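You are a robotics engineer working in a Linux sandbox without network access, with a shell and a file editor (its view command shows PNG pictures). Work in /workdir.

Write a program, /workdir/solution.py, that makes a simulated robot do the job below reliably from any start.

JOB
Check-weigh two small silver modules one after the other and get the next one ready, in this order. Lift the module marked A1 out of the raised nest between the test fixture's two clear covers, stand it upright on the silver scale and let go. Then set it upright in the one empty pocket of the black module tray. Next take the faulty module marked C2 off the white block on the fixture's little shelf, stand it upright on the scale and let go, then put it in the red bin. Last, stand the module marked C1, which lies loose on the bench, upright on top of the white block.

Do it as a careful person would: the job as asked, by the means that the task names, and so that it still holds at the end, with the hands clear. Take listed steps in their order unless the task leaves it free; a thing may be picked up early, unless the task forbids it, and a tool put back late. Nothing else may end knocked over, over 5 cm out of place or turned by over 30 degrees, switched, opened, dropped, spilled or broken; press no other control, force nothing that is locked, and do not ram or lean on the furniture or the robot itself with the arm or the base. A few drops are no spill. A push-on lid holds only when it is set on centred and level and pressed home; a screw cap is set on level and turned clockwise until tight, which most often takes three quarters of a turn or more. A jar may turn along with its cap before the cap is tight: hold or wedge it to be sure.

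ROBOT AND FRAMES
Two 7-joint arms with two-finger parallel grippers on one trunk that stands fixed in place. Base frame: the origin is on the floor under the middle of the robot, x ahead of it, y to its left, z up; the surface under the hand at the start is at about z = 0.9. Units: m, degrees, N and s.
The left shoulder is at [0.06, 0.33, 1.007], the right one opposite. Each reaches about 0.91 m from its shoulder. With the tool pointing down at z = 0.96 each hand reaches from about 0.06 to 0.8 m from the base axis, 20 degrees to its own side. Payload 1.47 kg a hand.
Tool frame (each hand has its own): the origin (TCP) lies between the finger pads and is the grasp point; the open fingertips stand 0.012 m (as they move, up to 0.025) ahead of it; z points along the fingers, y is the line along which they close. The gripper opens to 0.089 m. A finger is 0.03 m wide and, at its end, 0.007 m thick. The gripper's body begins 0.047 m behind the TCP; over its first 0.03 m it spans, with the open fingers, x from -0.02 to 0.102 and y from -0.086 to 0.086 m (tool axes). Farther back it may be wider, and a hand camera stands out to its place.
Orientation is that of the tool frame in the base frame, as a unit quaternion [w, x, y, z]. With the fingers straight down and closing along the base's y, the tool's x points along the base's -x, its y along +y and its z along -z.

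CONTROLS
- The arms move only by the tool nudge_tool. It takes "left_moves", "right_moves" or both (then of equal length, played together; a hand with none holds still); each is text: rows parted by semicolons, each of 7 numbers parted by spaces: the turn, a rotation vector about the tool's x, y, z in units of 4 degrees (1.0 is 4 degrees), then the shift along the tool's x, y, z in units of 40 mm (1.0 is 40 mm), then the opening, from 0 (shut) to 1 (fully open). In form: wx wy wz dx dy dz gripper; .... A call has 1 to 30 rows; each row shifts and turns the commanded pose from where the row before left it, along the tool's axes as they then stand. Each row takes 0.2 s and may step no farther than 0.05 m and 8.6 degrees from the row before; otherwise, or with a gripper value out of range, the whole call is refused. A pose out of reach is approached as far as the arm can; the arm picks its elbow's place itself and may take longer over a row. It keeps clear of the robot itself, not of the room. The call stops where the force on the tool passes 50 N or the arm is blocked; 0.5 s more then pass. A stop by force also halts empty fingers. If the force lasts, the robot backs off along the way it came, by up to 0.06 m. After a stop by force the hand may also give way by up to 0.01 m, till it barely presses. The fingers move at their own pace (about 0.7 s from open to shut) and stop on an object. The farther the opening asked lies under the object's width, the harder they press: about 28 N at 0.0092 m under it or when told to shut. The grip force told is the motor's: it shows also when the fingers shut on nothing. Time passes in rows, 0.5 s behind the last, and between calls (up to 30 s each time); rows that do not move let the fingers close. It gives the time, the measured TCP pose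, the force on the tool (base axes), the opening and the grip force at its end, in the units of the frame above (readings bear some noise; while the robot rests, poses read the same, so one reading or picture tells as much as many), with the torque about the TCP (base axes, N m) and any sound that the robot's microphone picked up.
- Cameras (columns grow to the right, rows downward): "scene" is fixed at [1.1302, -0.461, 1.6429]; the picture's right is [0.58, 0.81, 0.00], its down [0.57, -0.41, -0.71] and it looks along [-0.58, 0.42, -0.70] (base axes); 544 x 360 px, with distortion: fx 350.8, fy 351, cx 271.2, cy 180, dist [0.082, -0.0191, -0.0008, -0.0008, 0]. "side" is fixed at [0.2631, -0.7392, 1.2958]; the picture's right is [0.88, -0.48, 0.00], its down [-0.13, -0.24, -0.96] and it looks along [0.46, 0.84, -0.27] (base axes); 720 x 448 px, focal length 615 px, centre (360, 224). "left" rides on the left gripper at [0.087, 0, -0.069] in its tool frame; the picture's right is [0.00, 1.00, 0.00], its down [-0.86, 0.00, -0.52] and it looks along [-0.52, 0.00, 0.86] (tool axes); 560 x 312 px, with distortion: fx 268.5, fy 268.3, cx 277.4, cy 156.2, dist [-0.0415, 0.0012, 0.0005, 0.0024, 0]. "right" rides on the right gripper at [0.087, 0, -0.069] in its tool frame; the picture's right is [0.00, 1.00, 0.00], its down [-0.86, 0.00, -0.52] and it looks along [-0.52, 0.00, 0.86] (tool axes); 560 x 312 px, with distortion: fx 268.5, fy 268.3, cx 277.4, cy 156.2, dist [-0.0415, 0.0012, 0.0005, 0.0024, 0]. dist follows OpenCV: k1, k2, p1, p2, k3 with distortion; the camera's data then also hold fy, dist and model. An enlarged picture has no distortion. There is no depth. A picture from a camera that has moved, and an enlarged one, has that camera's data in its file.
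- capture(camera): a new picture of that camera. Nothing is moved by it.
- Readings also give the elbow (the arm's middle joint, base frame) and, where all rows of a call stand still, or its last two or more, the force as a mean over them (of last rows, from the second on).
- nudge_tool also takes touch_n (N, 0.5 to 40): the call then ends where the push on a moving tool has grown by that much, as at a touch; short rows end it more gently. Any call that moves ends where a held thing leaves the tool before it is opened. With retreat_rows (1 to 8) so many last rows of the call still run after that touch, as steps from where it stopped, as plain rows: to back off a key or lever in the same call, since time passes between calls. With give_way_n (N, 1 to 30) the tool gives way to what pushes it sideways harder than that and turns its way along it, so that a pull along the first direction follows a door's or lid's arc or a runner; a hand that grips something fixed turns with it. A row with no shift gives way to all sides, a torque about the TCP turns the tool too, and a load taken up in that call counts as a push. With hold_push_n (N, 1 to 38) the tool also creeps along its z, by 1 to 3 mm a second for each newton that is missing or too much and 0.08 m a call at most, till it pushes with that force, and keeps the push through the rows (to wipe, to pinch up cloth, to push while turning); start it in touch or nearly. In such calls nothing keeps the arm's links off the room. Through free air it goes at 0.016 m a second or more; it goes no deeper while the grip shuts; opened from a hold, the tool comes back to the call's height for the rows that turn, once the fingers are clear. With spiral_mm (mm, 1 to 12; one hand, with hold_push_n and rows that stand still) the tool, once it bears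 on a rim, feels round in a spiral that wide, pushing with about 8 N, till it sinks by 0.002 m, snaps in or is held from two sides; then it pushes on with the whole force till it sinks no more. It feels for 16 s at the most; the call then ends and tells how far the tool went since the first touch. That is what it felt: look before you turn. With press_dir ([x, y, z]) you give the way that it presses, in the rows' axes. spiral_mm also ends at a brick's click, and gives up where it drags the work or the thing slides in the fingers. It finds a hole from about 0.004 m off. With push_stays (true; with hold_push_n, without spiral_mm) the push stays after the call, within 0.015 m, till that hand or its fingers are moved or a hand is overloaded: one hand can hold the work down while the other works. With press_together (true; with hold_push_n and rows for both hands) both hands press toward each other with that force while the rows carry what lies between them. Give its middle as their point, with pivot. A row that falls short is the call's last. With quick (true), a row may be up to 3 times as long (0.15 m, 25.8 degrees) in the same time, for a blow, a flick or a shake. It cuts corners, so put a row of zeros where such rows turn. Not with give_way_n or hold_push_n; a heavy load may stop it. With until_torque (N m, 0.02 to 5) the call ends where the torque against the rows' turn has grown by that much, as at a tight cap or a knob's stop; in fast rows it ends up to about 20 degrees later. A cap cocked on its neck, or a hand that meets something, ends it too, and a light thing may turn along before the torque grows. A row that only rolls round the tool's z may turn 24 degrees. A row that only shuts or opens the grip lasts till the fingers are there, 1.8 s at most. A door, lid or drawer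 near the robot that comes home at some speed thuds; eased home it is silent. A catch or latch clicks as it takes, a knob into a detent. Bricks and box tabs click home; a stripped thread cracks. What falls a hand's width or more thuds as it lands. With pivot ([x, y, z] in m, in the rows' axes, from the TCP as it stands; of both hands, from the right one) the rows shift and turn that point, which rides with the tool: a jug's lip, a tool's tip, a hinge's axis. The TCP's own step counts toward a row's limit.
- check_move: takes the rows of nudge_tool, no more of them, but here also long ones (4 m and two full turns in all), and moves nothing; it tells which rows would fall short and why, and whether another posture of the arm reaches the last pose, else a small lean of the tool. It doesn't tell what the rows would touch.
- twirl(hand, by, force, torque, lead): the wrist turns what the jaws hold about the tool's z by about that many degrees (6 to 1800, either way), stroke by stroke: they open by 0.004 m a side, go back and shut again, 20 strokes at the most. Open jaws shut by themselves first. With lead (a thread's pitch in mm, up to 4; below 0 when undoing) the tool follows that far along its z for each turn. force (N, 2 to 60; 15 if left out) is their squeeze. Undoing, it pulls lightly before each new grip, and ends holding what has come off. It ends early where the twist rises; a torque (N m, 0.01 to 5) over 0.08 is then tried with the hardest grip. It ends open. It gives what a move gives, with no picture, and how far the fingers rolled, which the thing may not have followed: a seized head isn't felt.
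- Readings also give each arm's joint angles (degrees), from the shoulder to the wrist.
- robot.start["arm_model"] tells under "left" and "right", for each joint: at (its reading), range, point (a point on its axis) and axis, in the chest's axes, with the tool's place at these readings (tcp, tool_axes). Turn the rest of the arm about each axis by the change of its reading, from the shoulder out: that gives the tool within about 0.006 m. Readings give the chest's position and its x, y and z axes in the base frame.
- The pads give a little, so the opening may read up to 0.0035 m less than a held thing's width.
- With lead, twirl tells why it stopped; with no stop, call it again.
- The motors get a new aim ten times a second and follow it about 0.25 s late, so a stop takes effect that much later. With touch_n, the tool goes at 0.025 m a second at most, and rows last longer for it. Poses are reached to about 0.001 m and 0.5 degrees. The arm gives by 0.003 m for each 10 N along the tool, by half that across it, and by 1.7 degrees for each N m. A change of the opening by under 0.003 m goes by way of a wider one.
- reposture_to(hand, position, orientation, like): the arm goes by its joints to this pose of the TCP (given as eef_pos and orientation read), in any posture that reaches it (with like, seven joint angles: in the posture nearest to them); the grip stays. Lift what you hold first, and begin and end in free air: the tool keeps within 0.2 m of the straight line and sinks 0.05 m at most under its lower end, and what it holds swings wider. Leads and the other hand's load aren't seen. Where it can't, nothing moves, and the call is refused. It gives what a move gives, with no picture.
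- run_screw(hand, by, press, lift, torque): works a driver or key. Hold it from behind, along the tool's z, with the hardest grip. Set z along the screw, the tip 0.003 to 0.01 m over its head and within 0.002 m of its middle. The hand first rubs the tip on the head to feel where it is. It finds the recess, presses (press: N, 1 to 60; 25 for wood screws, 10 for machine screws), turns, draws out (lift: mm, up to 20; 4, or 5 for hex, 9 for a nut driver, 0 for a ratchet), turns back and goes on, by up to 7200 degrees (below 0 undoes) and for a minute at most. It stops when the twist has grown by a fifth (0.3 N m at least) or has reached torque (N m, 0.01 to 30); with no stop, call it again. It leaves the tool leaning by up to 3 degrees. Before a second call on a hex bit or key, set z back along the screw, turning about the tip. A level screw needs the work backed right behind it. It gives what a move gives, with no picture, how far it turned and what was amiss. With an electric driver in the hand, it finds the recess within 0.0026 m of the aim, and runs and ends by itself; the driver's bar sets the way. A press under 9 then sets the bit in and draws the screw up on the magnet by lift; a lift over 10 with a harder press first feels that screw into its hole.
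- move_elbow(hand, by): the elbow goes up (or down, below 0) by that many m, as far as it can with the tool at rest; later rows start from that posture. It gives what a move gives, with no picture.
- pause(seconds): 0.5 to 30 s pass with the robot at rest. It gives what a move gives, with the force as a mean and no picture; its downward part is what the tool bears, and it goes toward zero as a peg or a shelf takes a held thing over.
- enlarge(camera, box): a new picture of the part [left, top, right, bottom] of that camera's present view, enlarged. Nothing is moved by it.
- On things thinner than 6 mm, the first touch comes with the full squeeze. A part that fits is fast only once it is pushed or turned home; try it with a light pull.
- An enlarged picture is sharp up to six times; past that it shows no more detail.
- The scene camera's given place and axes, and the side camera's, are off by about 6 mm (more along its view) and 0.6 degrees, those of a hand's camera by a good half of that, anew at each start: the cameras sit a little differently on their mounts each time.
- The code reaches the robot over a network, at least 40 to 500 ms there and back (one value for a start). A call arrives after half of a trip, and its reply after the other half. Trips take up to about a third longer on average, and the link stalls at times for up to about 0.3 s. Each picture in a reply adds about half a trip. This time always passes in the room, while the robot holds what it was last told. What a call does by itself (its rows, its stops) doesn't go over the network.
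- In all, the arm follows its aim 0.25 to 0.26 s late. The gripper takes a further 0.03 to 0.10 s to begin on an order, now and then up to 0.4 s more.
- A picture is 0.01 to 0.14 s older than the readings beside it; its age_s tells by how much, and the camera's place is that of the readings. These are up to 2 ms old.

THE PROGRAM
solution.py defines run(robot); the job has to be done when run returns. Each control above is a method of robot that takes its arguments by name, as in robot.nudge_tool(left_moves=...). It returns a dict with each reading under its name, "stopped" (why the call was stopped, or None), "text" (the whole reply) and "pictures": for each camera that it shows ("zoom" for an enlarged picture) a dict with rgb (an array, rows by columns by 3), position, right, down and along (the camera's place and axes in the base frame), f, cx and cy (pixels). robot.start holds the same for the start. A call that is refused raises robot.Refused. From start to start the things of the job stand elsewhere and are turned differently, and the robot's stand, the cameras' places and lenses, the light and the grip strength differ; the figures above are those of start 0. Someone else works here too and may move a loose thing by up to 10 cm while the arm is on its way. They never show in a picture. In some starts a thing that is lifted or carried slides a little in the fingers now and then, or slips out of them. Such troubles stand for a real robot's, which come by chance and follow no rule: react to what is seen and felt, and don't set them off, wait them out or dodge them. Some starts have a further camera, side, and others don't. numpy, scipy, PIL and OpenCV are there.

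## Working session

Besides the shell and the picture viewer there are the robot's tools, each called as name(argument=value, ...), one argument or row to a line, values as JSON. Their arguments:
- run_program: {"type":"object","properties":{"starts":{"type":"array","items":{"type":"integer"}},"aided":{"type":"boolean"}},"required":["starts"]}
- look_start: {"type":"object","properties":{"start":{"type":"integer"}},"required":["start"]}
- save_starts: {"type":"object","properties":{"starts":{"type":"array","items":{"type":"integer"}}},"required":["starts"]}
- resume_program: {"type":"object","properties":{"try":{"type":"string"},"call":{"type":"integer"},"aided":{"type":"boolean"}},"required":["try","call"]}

Start 0 reads:
clock: 0.0
left_eef_pos: [0.3764, 0.1085, 1.2376]
left_orientation: [0.0, 0.0, 1.0, 0.0]
left_contact_force: [0.8, 1.3, 0.6]
left_wrist_torque: [0.01, 0.0, -0.01]
left_opening: 0.0889
left_grip_force: 0.1
left_joint angles: [34.3, -8.5, 0.6, 80.4, 0.1, 108.1, -145.1]
left_elbow: [0.0663, 0.3283, 1.3046]
right_eef_pos: [0.3559, -0.1633, 1.1918]
right_orientation: [0.0, 0.0, 1.0, 0.0]
right_contact_force: [-0.4, -0.4, 0.0]
right_wrist_torque: [0.03, -0.02, 0.01]
right_opening: 0.0887
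right_grip_force: 0.1
right_joint angles: [65.8, -24.7, -24.9, 100.5, -10.4, 102.0, -139.2]
right_elbow: [0.0506, -0.4106, 1.2908]
chest position: [-0.0001, -0.0001, 1.0071]
chest axes: [[1.0, 0.0004, 0.0], [-0.0004, 1.0, 0.0], [0.0, 0.0, 1.0]]
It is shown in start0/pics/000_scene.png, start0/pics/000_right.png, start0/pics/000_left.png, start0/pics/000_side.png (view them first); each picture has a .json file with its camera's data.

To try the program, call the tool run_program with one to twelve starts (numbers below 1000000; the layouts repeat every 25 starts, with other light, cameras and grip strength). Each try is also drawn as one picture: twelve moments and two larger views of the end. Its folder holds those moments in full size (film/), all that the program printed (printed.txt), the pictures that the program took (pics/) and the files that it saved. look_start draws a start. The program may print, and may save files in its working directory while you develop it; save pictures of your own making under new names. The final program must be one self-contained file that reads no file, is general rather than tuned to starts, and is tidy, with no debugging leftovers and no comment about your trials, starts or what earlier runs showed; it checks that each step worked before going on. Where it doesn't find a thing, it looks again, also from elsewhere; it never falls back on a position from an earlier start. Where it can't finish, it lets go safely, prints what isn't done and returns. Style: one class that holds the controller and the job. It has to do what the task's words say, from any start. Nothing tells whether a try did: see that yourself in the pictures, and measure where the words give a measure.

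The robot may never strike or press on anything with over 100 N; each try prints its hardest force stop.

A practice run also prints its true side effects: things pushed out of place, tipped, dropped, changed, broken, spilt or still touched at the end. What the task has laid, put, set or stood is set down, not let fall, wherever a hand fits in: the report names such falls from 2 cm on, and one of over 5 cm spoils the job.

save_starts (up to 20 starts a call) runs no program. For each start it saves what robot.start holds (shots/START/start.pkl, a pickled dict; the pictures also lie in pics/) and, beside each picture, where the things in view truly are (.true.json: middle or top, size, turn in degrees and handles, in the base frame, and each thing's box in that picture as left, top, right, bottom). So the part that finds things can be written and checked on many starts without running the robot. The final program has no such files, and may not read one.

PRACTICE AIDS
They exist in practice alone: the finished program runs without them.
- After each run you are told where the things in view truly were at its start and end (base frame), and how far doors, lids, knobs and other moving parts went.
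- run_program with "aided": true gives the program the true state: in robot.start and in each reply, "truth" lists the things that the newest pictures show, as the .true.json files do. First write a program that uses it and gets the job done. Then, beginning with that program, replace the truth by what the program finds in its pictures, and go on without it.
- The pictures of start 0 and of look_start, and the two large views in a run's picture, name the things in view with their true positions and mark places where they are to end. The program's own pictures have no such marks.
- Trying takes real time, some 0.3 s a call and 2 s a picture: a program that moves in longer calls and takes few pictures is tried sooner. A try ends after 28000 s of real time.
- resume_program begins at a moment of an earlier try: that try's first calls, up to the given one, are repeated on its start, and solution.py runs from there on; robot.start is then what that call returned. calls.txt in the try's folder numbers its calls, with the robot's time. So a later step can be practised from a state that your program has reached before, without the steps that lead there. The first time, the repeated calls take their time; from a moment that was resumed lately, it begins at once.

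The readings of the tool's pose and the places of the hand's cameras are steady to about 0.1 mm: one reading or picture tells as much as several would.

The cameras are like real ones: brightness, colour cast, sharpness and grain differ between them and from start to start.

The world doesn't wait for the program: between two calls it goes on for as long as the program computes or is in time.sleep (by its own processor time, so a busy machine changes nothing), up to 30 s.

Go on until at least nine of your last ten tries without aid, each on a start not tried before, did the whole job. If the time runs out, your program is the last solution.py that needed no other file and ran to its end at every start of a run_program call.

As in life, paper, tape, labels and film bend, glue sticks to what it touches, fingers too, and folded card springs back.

```bash
cd /workdir; ls -laR . | head -50; for f in start0/pics/*.json; do echo $f; cat $f; echo; done; nproc; free -g; python3 -V; pip list 2>/dev/null
```

```text
.:
total 16
drwxr-xr-x  4 agent agent 4096 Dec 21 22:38 .
drwxr-xr-x 22 root  root  4096 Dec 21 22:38 ..
drwxr-xr-x  2 agent agent 4096 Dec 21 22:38 pics
drwxr-xr-x  3 agent agent 4096 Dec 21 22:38 start0

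./pics:
total 8
drwxr-xr-x 2 agent agent 4096 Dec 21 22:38 .
drwxr-xr-x 4 agent agent 4096 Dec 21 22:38 ..

./start0:
total 12
drwxr-xr-x 3 agent agent 4096 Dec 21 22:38 .
drwxr-xr-x 4 agent agent 4096 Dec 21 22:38 ..
drwxr-xr-x 2 agent agent 4096 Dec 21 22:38 pics

./start0/pics:
total 1184
drwxr-xr-x 2 agent agent   4096 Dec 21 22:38 .
drwxr-xr-x 3 agent agent   4096 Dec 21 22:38 ..
-rw-r--r-- 1 agent agent    274 Jan  1  1970 000_left.json
-rw-r--r-- 1 agent agent 211793 Jan  1  1970 000_left.png
-rw-r--r-- 1 agent agent    274 Jan  1  1970 000_right.json
-rw-r--r-- 1 agent agent 204485 Jan  1  1970 000_right.png
-rw-r--r-- 1 agent agent    276 Jan  1  1970 000_scene.json
-rw-r--r-- 1 agent agent 299681 Jan  1  1970 000_scene.png
-rw-r--r-- 1 agent agent    198 Jan  1  1970 000_side.json
-rw-r--r-- 1 agent agent 463939 Jan  1  1970 000_side.png
start0/pics/000_left.json
{"position": [0.2897, 0.1077, 1.3075], "right": [-0.0009, 1.0, -0.001], "down": [0.8564, 0.0012, 0.5163], "along": [0.5163, -0.0004, -0.8564], "f": 268.5, "cx": 277.4, "cy": 156.2, "fy": 268.3, "dist": [-0.0415, 0.0012, 0.0005, 0.0024, 0], "model": "radial", "age_s": 0.031}
start0/pics/000_right.json
{"position": [0.2695, -0.1629, 1.261], "right": [-0.001, 1.0, -0.0009], "down": [0.8563, 0.0014, 0.5166], "along": [0.5166, -0.0003, -0.8563], "f": 268.5, "cx": 277.4, "cy": 156.2, "fy": 268.3, "dist": [-0.0415, 0.0012, 0.0005, 0.0024, 0], "model": "radial", "age_s": 0.053}
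start0/pics/000_scene.json
{"position": [1.1302, -0.461, 1.6429], "right": [0.5828, 0.8126, 0.0], "down": [0.5699, -0.4087, -0.7129], "along": [-0.5793, 0.4155, -0.7013], "f": 350.8, "cx": 271.2, "cy": 180.0, "fy": 351.0, "dist": [0.082, -0.0191, -0.0008, -0.0008, 0], "model": "radial", "age_s": 0.047}
start0/pics/000_side.json
{"position": [0.2631, -0.7392, 1.2958], "right": [0.8769, -0.4807, 0.0], "down": [-0.1318, -0.2404, -0.9617], "along": [0.4623, 0.8433, -0.2742], "f": 615.4, "cx": 360.0, "cy": 224.0, "age_s": 0.04}
2
               total        used        free      shared  buff/cache   available
Mem:               3           0           3           0           0           3
Swap:              0           0           0
Python 3.13.15
```

View /workdir/start0/pics/000_scene.png

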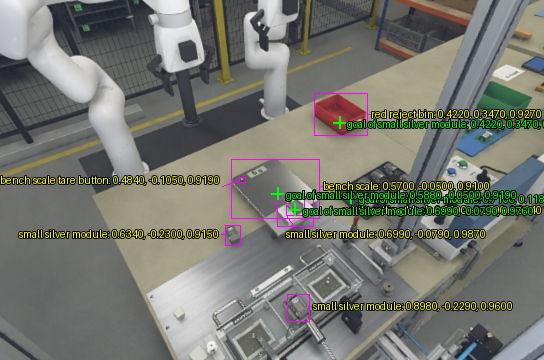

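View /workdir/start0/pics/000_right.png

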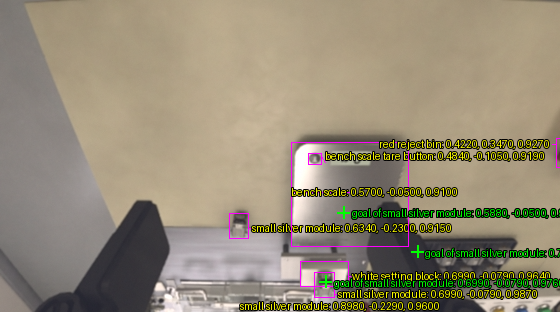

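View /workdir/start0/pics/000_left.png

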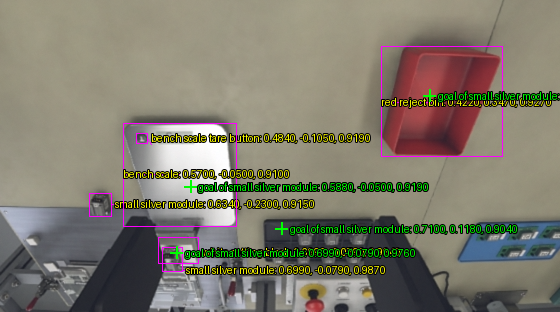

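View /workdir/start0/pics/000_side.png

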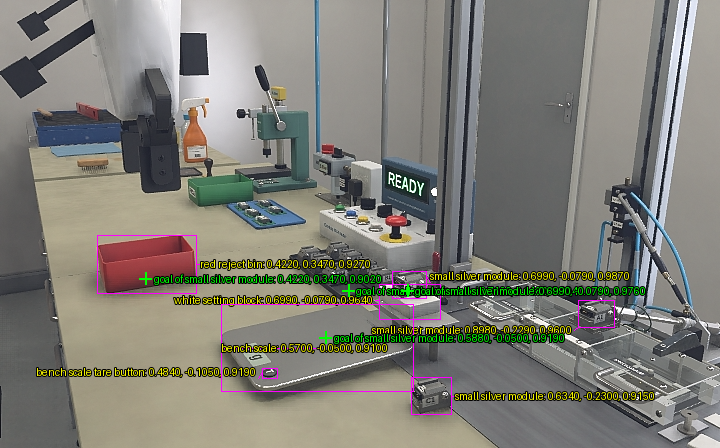

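save_starts(
  starts=[0,1,2,3,4,5,6,7,8,9,10,11,12],
)

```text
shots/0: start.pkl, pics/000_scene.true.json, pics/000_right.true.json, pics/000_left.true.json, pics/000_side.true.json
shots/1: start.pkl, pics/000_scene.true.json, pics/000_right.true.json, pics/000_left.true.json, pics/000_side.true.json
shots/2: start.pkl, pics/000_scene.true.json, pics/000_right.true.json, pics/000_left.true.json, pics/000_side.true.json
shots/3: start.pkl, pics/000_scene.true.json, pics/000_right.true.json, pics/000_left.true.json, pics/000_side.true.json
shots/4: start.pkl, pics/000_scene.true.json, pics/000_right.true.json, pics/000_left.true.json, pics/000_side.true.json
shots/5: start.pkl, pics/000_scene.true.json, pics/000_right.true.json, pics/000_left.true.json, pics/000_side.true.json
shots/6: start.pkl, pics/000_scene.true.json, pics/000_right.true.json, pics/000_left.true.json, pics/000_side.true.json
shots/7: start.pkl, pics/000_scene.true.json, pics/000_right.true.json, pics/000_left.true.json, pics/000_side.true.json
shots/8: start.pkl, pics/000_scene.true.json, pics/000_right.true.json, pics/000_left.true.json, pics/000_side.true.json
shots/9: start.pkl, pics/000_scene.true.json, pics/000_right.true.json, pics/000_left.true.json, pics/000_side.true.json
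shots/10: start.pkl, pics/000_scene.true.json, pics/000_right.true.json, pics/000_left.true.json, pics/000_side.true.json
shots/11: start.pkl, pics/000_scene.true.json, pics/000_right.true.json, pics/000_left.true.json, pics/000_side.true.json
shots/12: start.pkl, pics/000_scene.true.json, pics/000_right.true.json, pics/000_left.true.json, pics/000_side.true.json
```

```bash
cd /workdir; ls -R shots/0; for f in shots/0/pics/*.true.json; do echo $f; cat $f; echo; done; python3 -c "
import pickle,numpy as np
d=pickle.load(open('shots/0/start.pkl','rb'))
for k,v in d.items():
    if k=='pictures':
        for c,p in v.items(): print(c,{kk:(vv.shape if kk=='rgb' else vv) for kk,vv in p.items()})
    else: print(k,':',v)
import scipy,cv2,PIL
print(np.__version__,scipy.__version__,cv2.__version__,PIL.__version__)
"
```

```text
shots/0:
pics
start.pkl

shots/0/pics:
000_left.json
000_left.png
000_left.true.json
000_right.json
000_right.png
000_right.true.json
000_scene.json
000_scene.png
000_scene.true.json
000_side.json
000_side.png
000_side.true.json
shots/0/pics/000_left.true.json
{"time_s": 0.0, "things": [{"name": "small silver module", "centre": [0.898, -0.229, 0.96], "size": [0.032, 0.04, 0.028], "yaw": 90.0, "tilt": 0, "foot_top_z": [0.946, 0.974]}, {"name": "bench scale pan", "top": [0.588, -0.05, 0.919], "size": [0.146, 0.14], "yaw": -90.0}, {"name": "corner tray pocket", "top": [0.71, 0.118, 0.904], "size": [0.05, 0.054], "yaw": -90.0}, {"name": "small silver module", "centre": [0.699, -0.079, 0.987], "size": [0.032, 0.04, 0.028], "yaw": 90.0, "tilt": 0, "foot_top_z": [0.973, 1.001], "box": [162, 247, 182, 271]}, {"name": "red reject bin", "top": [0.422, 0.347, 0.902], "size": [0.1, 0.14], "yaw": -91.0}, {"name": "small silver module", "centre": [0.634, -0.23, 0.915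], "size": [0.032, 0.04, 0.028], "yaw": 82.0, "tilt": 3, "foot_top_z": [0.9, 0.93], "box": [89, 193, 111, 216]}, {"name": "white setting block", "centre": [0.699, -0.079, 0.964], "size": [0.079, 0.05, 0.018], "yaw": 90.0, "tilt": 0, "foot_top_z": [0.955, 0.973], "box": [158, 237, 198, 263]}, {"name": "bench scale tare button", "centre": [0.484, -0.105, 0.919], "handles": [[0.484, -0.105, 0.92]], "moves": "slides", "axis": [0.01, 0.0, -1.0], "now": -0.0, "shut_open": [0.0, 0.002], "box": [136, 133, 147, 143]}, {"name": "bench scale", "centre": [0.57, -0.05, 0.91], "size": [0.17, 0.22, 0.018], "yaw": -90.0, "tilt": 1, "foot_top_z": [0.9, 0.92], "box": [123, 123, 236, 226]}, {"name": "red reject bin", "centre": [0.422, 0.347, 0.927], "size": [0.11, 0.15, 0.055], "yaw": -91.0, "tilt": 0, "foot_top_z": [0.9, 0.955], "box": [381, 46, 502, 156]}]}
shots/0/pics/000_right.true.json
{"time_s": 0.0, "things": [{"name": "small silver module", "centre": [0.898, -0.229, 0.96], "size": [0.032, 0.04, 0.028], "yaw": 90.0, "tilt": 0, "foot_top_z": [0.946, 0.974], "box": [240, 321, 253, 322]}, {"name": "bench scale pan", "top": [0.588, -0.05, 0.919], "size": [0.146, 0.14], "yaw": -90.0}, {"name": "corner tray pocket", "top": [0.71, 0.118, 0.904], "size": [0.05, 0.054], "yaw": -90.0}, {"name": "small silver module", "centre": [0.699, -0.079, 0.987], "size": [0.032, 0.04, 0.028], "yaw": 90.0, "tilt": 0, "foot_top_z": [0.973, 1.001], "box": [314, 272, 334, 297]}, {"name": "red reject bin", "top": [0.422, 0.347, 0.902], "size": [0.1, 0.14], "yaw": -91.0}, {"name": "small silver module", "centre": [0.634, -0.23, 0.915], "size": [0.032, 0.04, 0.028], "yaw": 82.0, "tilt": 3, "foot_top_z": [0.9, 0.93], "box": [229, 213, 248, 238]}, {"name": "white setting block", "centre": [0.699, -0.079, 0.964],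 "size": [0.079, 0.05, 0.018], "yaw": 90.0, "tilt": 0, "foot_top_z": [0.955, 0.973], "box": [300, 261, 348, 286]}, {"name": "bench scale tare button", "centre": [0.484, -0.105, 0.919], "handles": [[0.484, -0.105, 0.92]], "moves": "slides", "axis": [0.01, 0.0, -1.0], "now": -0.0, "shut_open": [0.0, 0.002], "box": [308, 153, 321, 164]}, {"name": "bench scale", "centre": [0.57, -0.05, 0.91], "size": [0.17, 0.22, 0.018], "yaw": -90.0, "tilt": 1, "foot_top_z": [0.9, 0.92], "box": [291, 142, 408, 246]}, {"name": "red reject bin", "centre": [0.422, 0.347, 0.927], "size": [0.11, 0.15, 0.055], "yaw": -91.0, "tilt": 0, "foot_top_z": [0.9, 0.955], "box": [556, 138, 568, 167]}]}
shots/0/pics/000_scene.true.json
{"time_s": 0.0, "things": [{"name": "small silver module", "centre": [0.898, -0.229, 0.96], "size": [0.032, 0.04, 0.028], "yaw": 90.0, "tilt": 0, "foot_top_z": [0.946, 0.974], "box": [287, 294, 309, 321]}, {"name": "bench scale pan", "top": [0.588, -0.05, 0.919], "size": [0.146, 0.14], "yaw": -90.0}, {"name": "corner tray pocket", "top": [0.71, 0.118, 0.904], "size": [0.05, 0.054], "yaw": -90.0}, {"name": "small silver module", "centre": [0.699, -0.079, 0.987], "size": [0.032, 0.04, 0.028], "yaw": 90.0, "tilt": 0, "foot_top_z": [0.973, 1.001], "box": [286, 197, 304, 215]}, {"name": "red reject bin", "top": [0.422, 0.347, 0.902], "size": [0.1, 0.14], "yaw": -91.0}, {"name": "small silver module", "centre": [0.634, -0.23, 0.915], "size": [0.032, 0.04, 0.028], "yaw": 82.0, "tilt": 3, "foot_top_z": [0.9, 0.93], "box": [225, 225, 240, 245]}, {"name": "white setting block", "centre": [0.699, -0.079, 0.964], "size": [0.079, 0.05, 0.018], "yaw": 90.0, "tilt": 0, "foot_top_z": [0.955, 0.973], "box": [277, 196, 313, 226]}, {"name": "bench scale tare button", "centre": [0.484, -0.105, 0.919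], "handles": [[0.484, -0.105, 0.92]], "moves": "slides", "axis": [0.01, 0.0, -1.0], "now": -0.0, "shut_open": [0.0, 0.002], "box": [239, 177, 245, 182]}, {"name": "bench scale", "centre": [0.57, -0.05, 0.91], "size": [0.17, 0.22, 0.018], "yaw": -90.0, "tilt": 1, "foot_top_z": [0.9, 0.92], "box": [231, 159, 319, 218]}, {"name": "red reject bin", "centre": [0.422, 0.347, 0.927], "size": [0.11, 0.15, 0.055], "yaw": -91.0, "tilt": 0, "foot_top_z": [0.9, 0.955], "box": [314, 93, 367, 135]}]}
shots/0/pics/000_side.true.json
{"time_s": 0.0, "things": [{"name": "small silver module", "centre": [0.898, -0.229, 0.96], "size": [0.032, 0.04, 0.028], "yaw": 90.0, "tilt": 0, "foot_top_z": [0.946, 0.974], "box": [578, 300, 614, 327]}, {"name": "bench scale pan", "top": [0.588, -0.05, 0.919], "size": [0.146, 0.14], "yaw": -90.0}, {"name": "corner tray pocket", "top": [0.71, 0.118, 0.904], "size": [0.05, 0.054], "yaw": -90.0}, {"name": "small silver module", "centre": [0.699, -0.079, 0.987], "size": [0.032, 0.04, 0.028], "yaw": 90.0, "tilt": 0, "foot_top_z": [0.973, 1.001], "box": [392, 271, 426, 298]}, {"name": "red reject bin", "top": [0.422, 0.347, 0.902], "size": [0.1, 0.14], "yaw": -91.0}, {"name": "small silver module", "centre": [0.634, -0.23, 0.915], "size": [0.032, 0.04, 0.028], "yaw": 82.0, "tilt": 3, "foot_top_z": [0.9, 0.93], "box": [411, 377, 451, 414]}, {"name": "white setting block", "centre": [0.699, -0.079, 0.964], "size": [0.079, 0.05, 0.018], "yaw": 90.0, "tilt": 0, "foot_top_z": [0.955, 0.973], "box": [379, 284, 440, 319]}, {"name": "bench scale tare button", "centre": [0.484, -0.105, 0.919], "handles": [[0.484, -0.105, 0.92]], "moves": "slides", "axis": [0.01, 0.0, -1.0], "now": -0.0, "shut_open": [0.0, 0.002], "box": [262, 368, 277, 378]}, {"name": "bench scale", "centre":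 [0.57, -0.05, 0.91], "size": [0.17, 0.22, 0.018], "yaw": -90.0, "tilt": 1, "foot_top_z": [0.9, 0.92], "box": [221, 304, 413, 391]}, {"name": "red reject bin", "centre": [0.422, 0.347, 0.927], "size": [0.11, 0.15, 0.055], "yaw": -91.0, "tilt": 0, "foot_top_z": [0.9, 0.955], "box": [97, 235, 196, 293]}]}
stopped : None
text : clock: 0.0
left_eef_pos: [0.3764, 0.1085, 1.2376]
left_orientation: [0.0, 0.0, 1.0, 0.0]
left_contact_force: [0.8, 1.3, 0.6]
left_wrist_torque: [0.01, 0.0, -0.01]
left_opening: 0.0889
left_grip_force: 0.1
left_joint angles: [34.3, -8.5, 0.6, 80.4, 0.1, 108.1, -145.1]
left_elbow: [0.0663, 0.3283, 1.3046]
right_eef_pos: [0.3559, -0.1633, 1.1918]
right_orientation: [0.0, 0.0, 1.0, 0.0]
right_contact_force: [-0.4, -0.4, 0.0]
right_wrist_torque: [0.03, -0.02, 0.01]
right_opening: 0.0887
right_grip_force: 0.1
right_joint angles: [65.8, -24.7, -24.9, 100.5, -10.4, 102.0, -139.2]
right_elbow: [0.0506, -0.4106, 1.2908]
chest position: [-0.0001, -0.0001, 1.0071]
chest axes: [[1.0, 0.0004, 0.0], [-0.0004, 1.0, 0.0], [0.0, 0.0, 1.0]]
clock : 0.0
left_eef_pos : [0.3764, 0.1085, 1.2376]
left_orientation : [0.0, 0.0, 1.0, 0.0]
left_contact_force : [0.8, 1.3, 0.6]
left_wrist_torque : [0.01, 0.0, -0.01]
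left_opening : 0.0889
left_grip_force : 0.1
left_joint angles : [34.3, -8.5, 0.6, 80.4, 0.1, 108.1, -145.1]
left_elbow : [0.0663, 0.3283, 1.3046]
right_eef_pos : [0.3559, -0.1633, 1.1918]
right_orientation : [0.0, 0.0, 1.0, 0.0]
right_contact_force : [-0.4, -0.4, 0.0]
right_wrist_torque : [0.03, -0.02, 0.01]
right_opening : 0.0887
right_grip_force : 0.1
right_joint angles : [65.8, -24.7, -24.9, 100.5, -10.4, 102.0, -139.2]
right_elbow : [0.0506, -0.4106, 1.2908]
chest position : [-0.0001, -0.0001, 1.0071]
chest axes : [[1.0, 0.0004, 0.0], [-0.0004, 1.0, 0.0], [0.0, 0.0, 1.0]]
scene {'position': array([ 1.1302, -0.461 ,  1.6429]), 'right': array([0.5828, 0.8126, 0.    ]), 'down': array([ 0.5699, -0.4087, -0.7129]), 'along': array([-0.5793,  0.4155, -0.7013]), 'f': 350.8, 'cx': 271.2, 'cy': 180.0, 'fy': 351.0, 'dist': array([ 0.082 , -0.0191, -0.0008, -0.0008,  0.    ]), 'model': 'radial', 'age_s': 0.047, 'rgb': (360, 544, 3)}
right {'position': array([ 0.2695, -0.1629,  1.261 ]), 'right': array([-1.e-03,  1.e+00, -9.e-04]), 'down': array([0.8563, 0.0014, 0.5166]), 'along': array([ 5.166e-01, -3.000e-04, -8.563e-01]), 'f': 268.5, 'cx': 277.4, 'cy': 156.2, 'fy': 268.3, 'dist': array([-0.0415,  0.0012,  0.0005,  0.0024,  0.    ]), 'model': 'radial', 'age_s': 0.053, 'rgb': (312, 560, 3)}
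left {'position': array([0.2897, 0.1077, 1.3075]), 'right': array([-9.e-04,  1.e+00, -1.e-03]), 'down': array([0.8564, 0.0012, 0.5163]), 'along': array([ 5.163e-01, -4.000e-04, -8.564e-01]), 'f': 268.5, 'cx': 277.4, 'cy': 156.2, 'fy': 268.3, 'dist': array([-0.0415,  0.0012,  0.0005,  0.0024,  0.    ]), 'model': 'radial', 'age_s': 0.031, 'rgb': (312, 560, 3)}
side {'position': array([ 0.2631, -0.7392,  1.2958]), 'right': array([ 0.8769, -0.4807,  0.    ]), 'down': array([-0.1318, -0.2404, -0.9617]), 'along': array([ 0.4623,  0.8433, -0.2742]), 'f': 615.4, 'cx': 360.0, 'cy': 224.0, 'age_s': 0.04, 'rgb': (448, 720, 3)}
arm_model : {'left': {'at': [34.25, -8.51, 0.64, 80.45, 0.1, 108.06, -145.05], 'range': [[-175.0, 175.0], [-116.0, 118.0], [-175.0, 175.0], [-3.0, 181.0], [-175.0, 175.0], [-95.0, 178.0], [-175.0, 175.0]], 'point': [[0.06, 0.33, 0.0], [0.06, 0.33, 0.0], [0.0242, 0.3544, 0.2898], [0.0668, 0.3247, 0.2975], [0.314, 0.1519, 0.4774], [0.314, 0.1519, 0.4774], [0.3763, 0.1084, 0.3804]], 'axis': [[0.0, 0.0, -1.0], [0.5628, 0.8266, 0.0], [0.1223, -0.0833, -0.989], [0.572, 0.8203, 0.0017], [-0.7796, 0.5442, -0.31], [0.5724, 0.82, 0.0001], [-0.0001, 0.0, 1.0]], 'slides': [False, False, False, False, False, False, False], 'tcp': [0.3763, 0.1084, 0.2306], 'tool_axes': [[-1.0, -0.0005, -0.0001], [-0.0005, 1.0, 0.0], [0.0001, 0.0, -1.0]]}, 'right': {'at': [65.84, -24.74, -24.87, 100.55, -10.37, 101.95, -139.18], 'range': [[-175.0, 175.0], [-116.0, 118.0], [-175.0, 175.0], [-3.0, 181.0], [-175.0, 175.0], [-95.0, 178.0], [-175.0, 175.0]], 'point': [[0.06, -0.33, 0.0], [0.06, -0.33, 0.0], [0.0098, -0.4419, 0.2661], [0.0477, -0.4115, 0.286], [0.2983, -0.2132, 0.4315], [0.2983, -0.2132, 0.4315], [0.3558, -0.1635, 0.3346]], 'axis': [[0.0, 0.0, 1.0], [-0.9124, 0.4092, 0.0], [-0.1713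, -0.3819, 0.9082], [-0.6715, 0.7198, 0.1761], [0.7401, 0.6398, 0.2071], [-0.654, 0.7565, -0.0001], [0.0001, 0.0, -1.0]], 'slides': [False, False, False, False, False, False, False], 'tcp': [0.3558, -0.1635, 0.1848], 'tool_axes': [[-1.0, -0.0003, -0.0001], [-0.0003, 1.0, 0.0], [0.0001, 0.0, -1.0]]}}
2.3.5 1.16.1 4.12.0 12.3.0
```

save_starts(
  starts=[13,14,15,16,17,18,19,20,21,22,23,24],
)

```text
shots/13: start.pkl, pics/000_scene.true.json, pics/000_right.true.json, pics/000_left.true.json, pics/000_side.true.json
start 14: the simulator could not run this start; take another
shots/15: start.pkl, pics/000_scene.true.json, pics/000_right.true.json, pics/000_left.true.json, pics/000_side.true.json
shots/16: start.pkl, pics/000_scene.true.json, pics/000_right.true.json, pics/000_left.true.json, pics/000_side.true.json
shots/17: start.pkl, pics/000_scene.true.json, pics/000_right.true.json, pics/000_left.true.json, pics/000_side.true.json
shots/18: start.pkl, pics/000_scene.true.json, pics/000_right.true.json, pics/000_left.true.json, pics/000_side.true.json
shots/19: start.pkl, pics/000_scene.true.json, pics/000_right.true.json, pics/000_left.true.json, pics/000_side.true.json
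shots/20: start.pkl, pics/000_scene.true.json, pics/000_right.true.json, pics/000_left.true.json, pics/000_side.true.json
shots/21: start.pkl, pics/000_scene.true.json, pics/000_right.true.json, pics/000_left.true.json, pics/000_side.true.json
shots/22: start.pkl, pics/000_scene.true.json, pics/000_right.true.json, pics/000_left.true.json, pics/000_side.true.json
shots/23: start.pkl, pics/000_scene.true.json, pics/000_right.true.json, pics/000_left.true.json, pics/000_side.true.json
shots/24: start.pkl, pics/000_scene.true.json, pics/000_right.true.json, pics/000_left.true.json, pics/000_side.true.json
```

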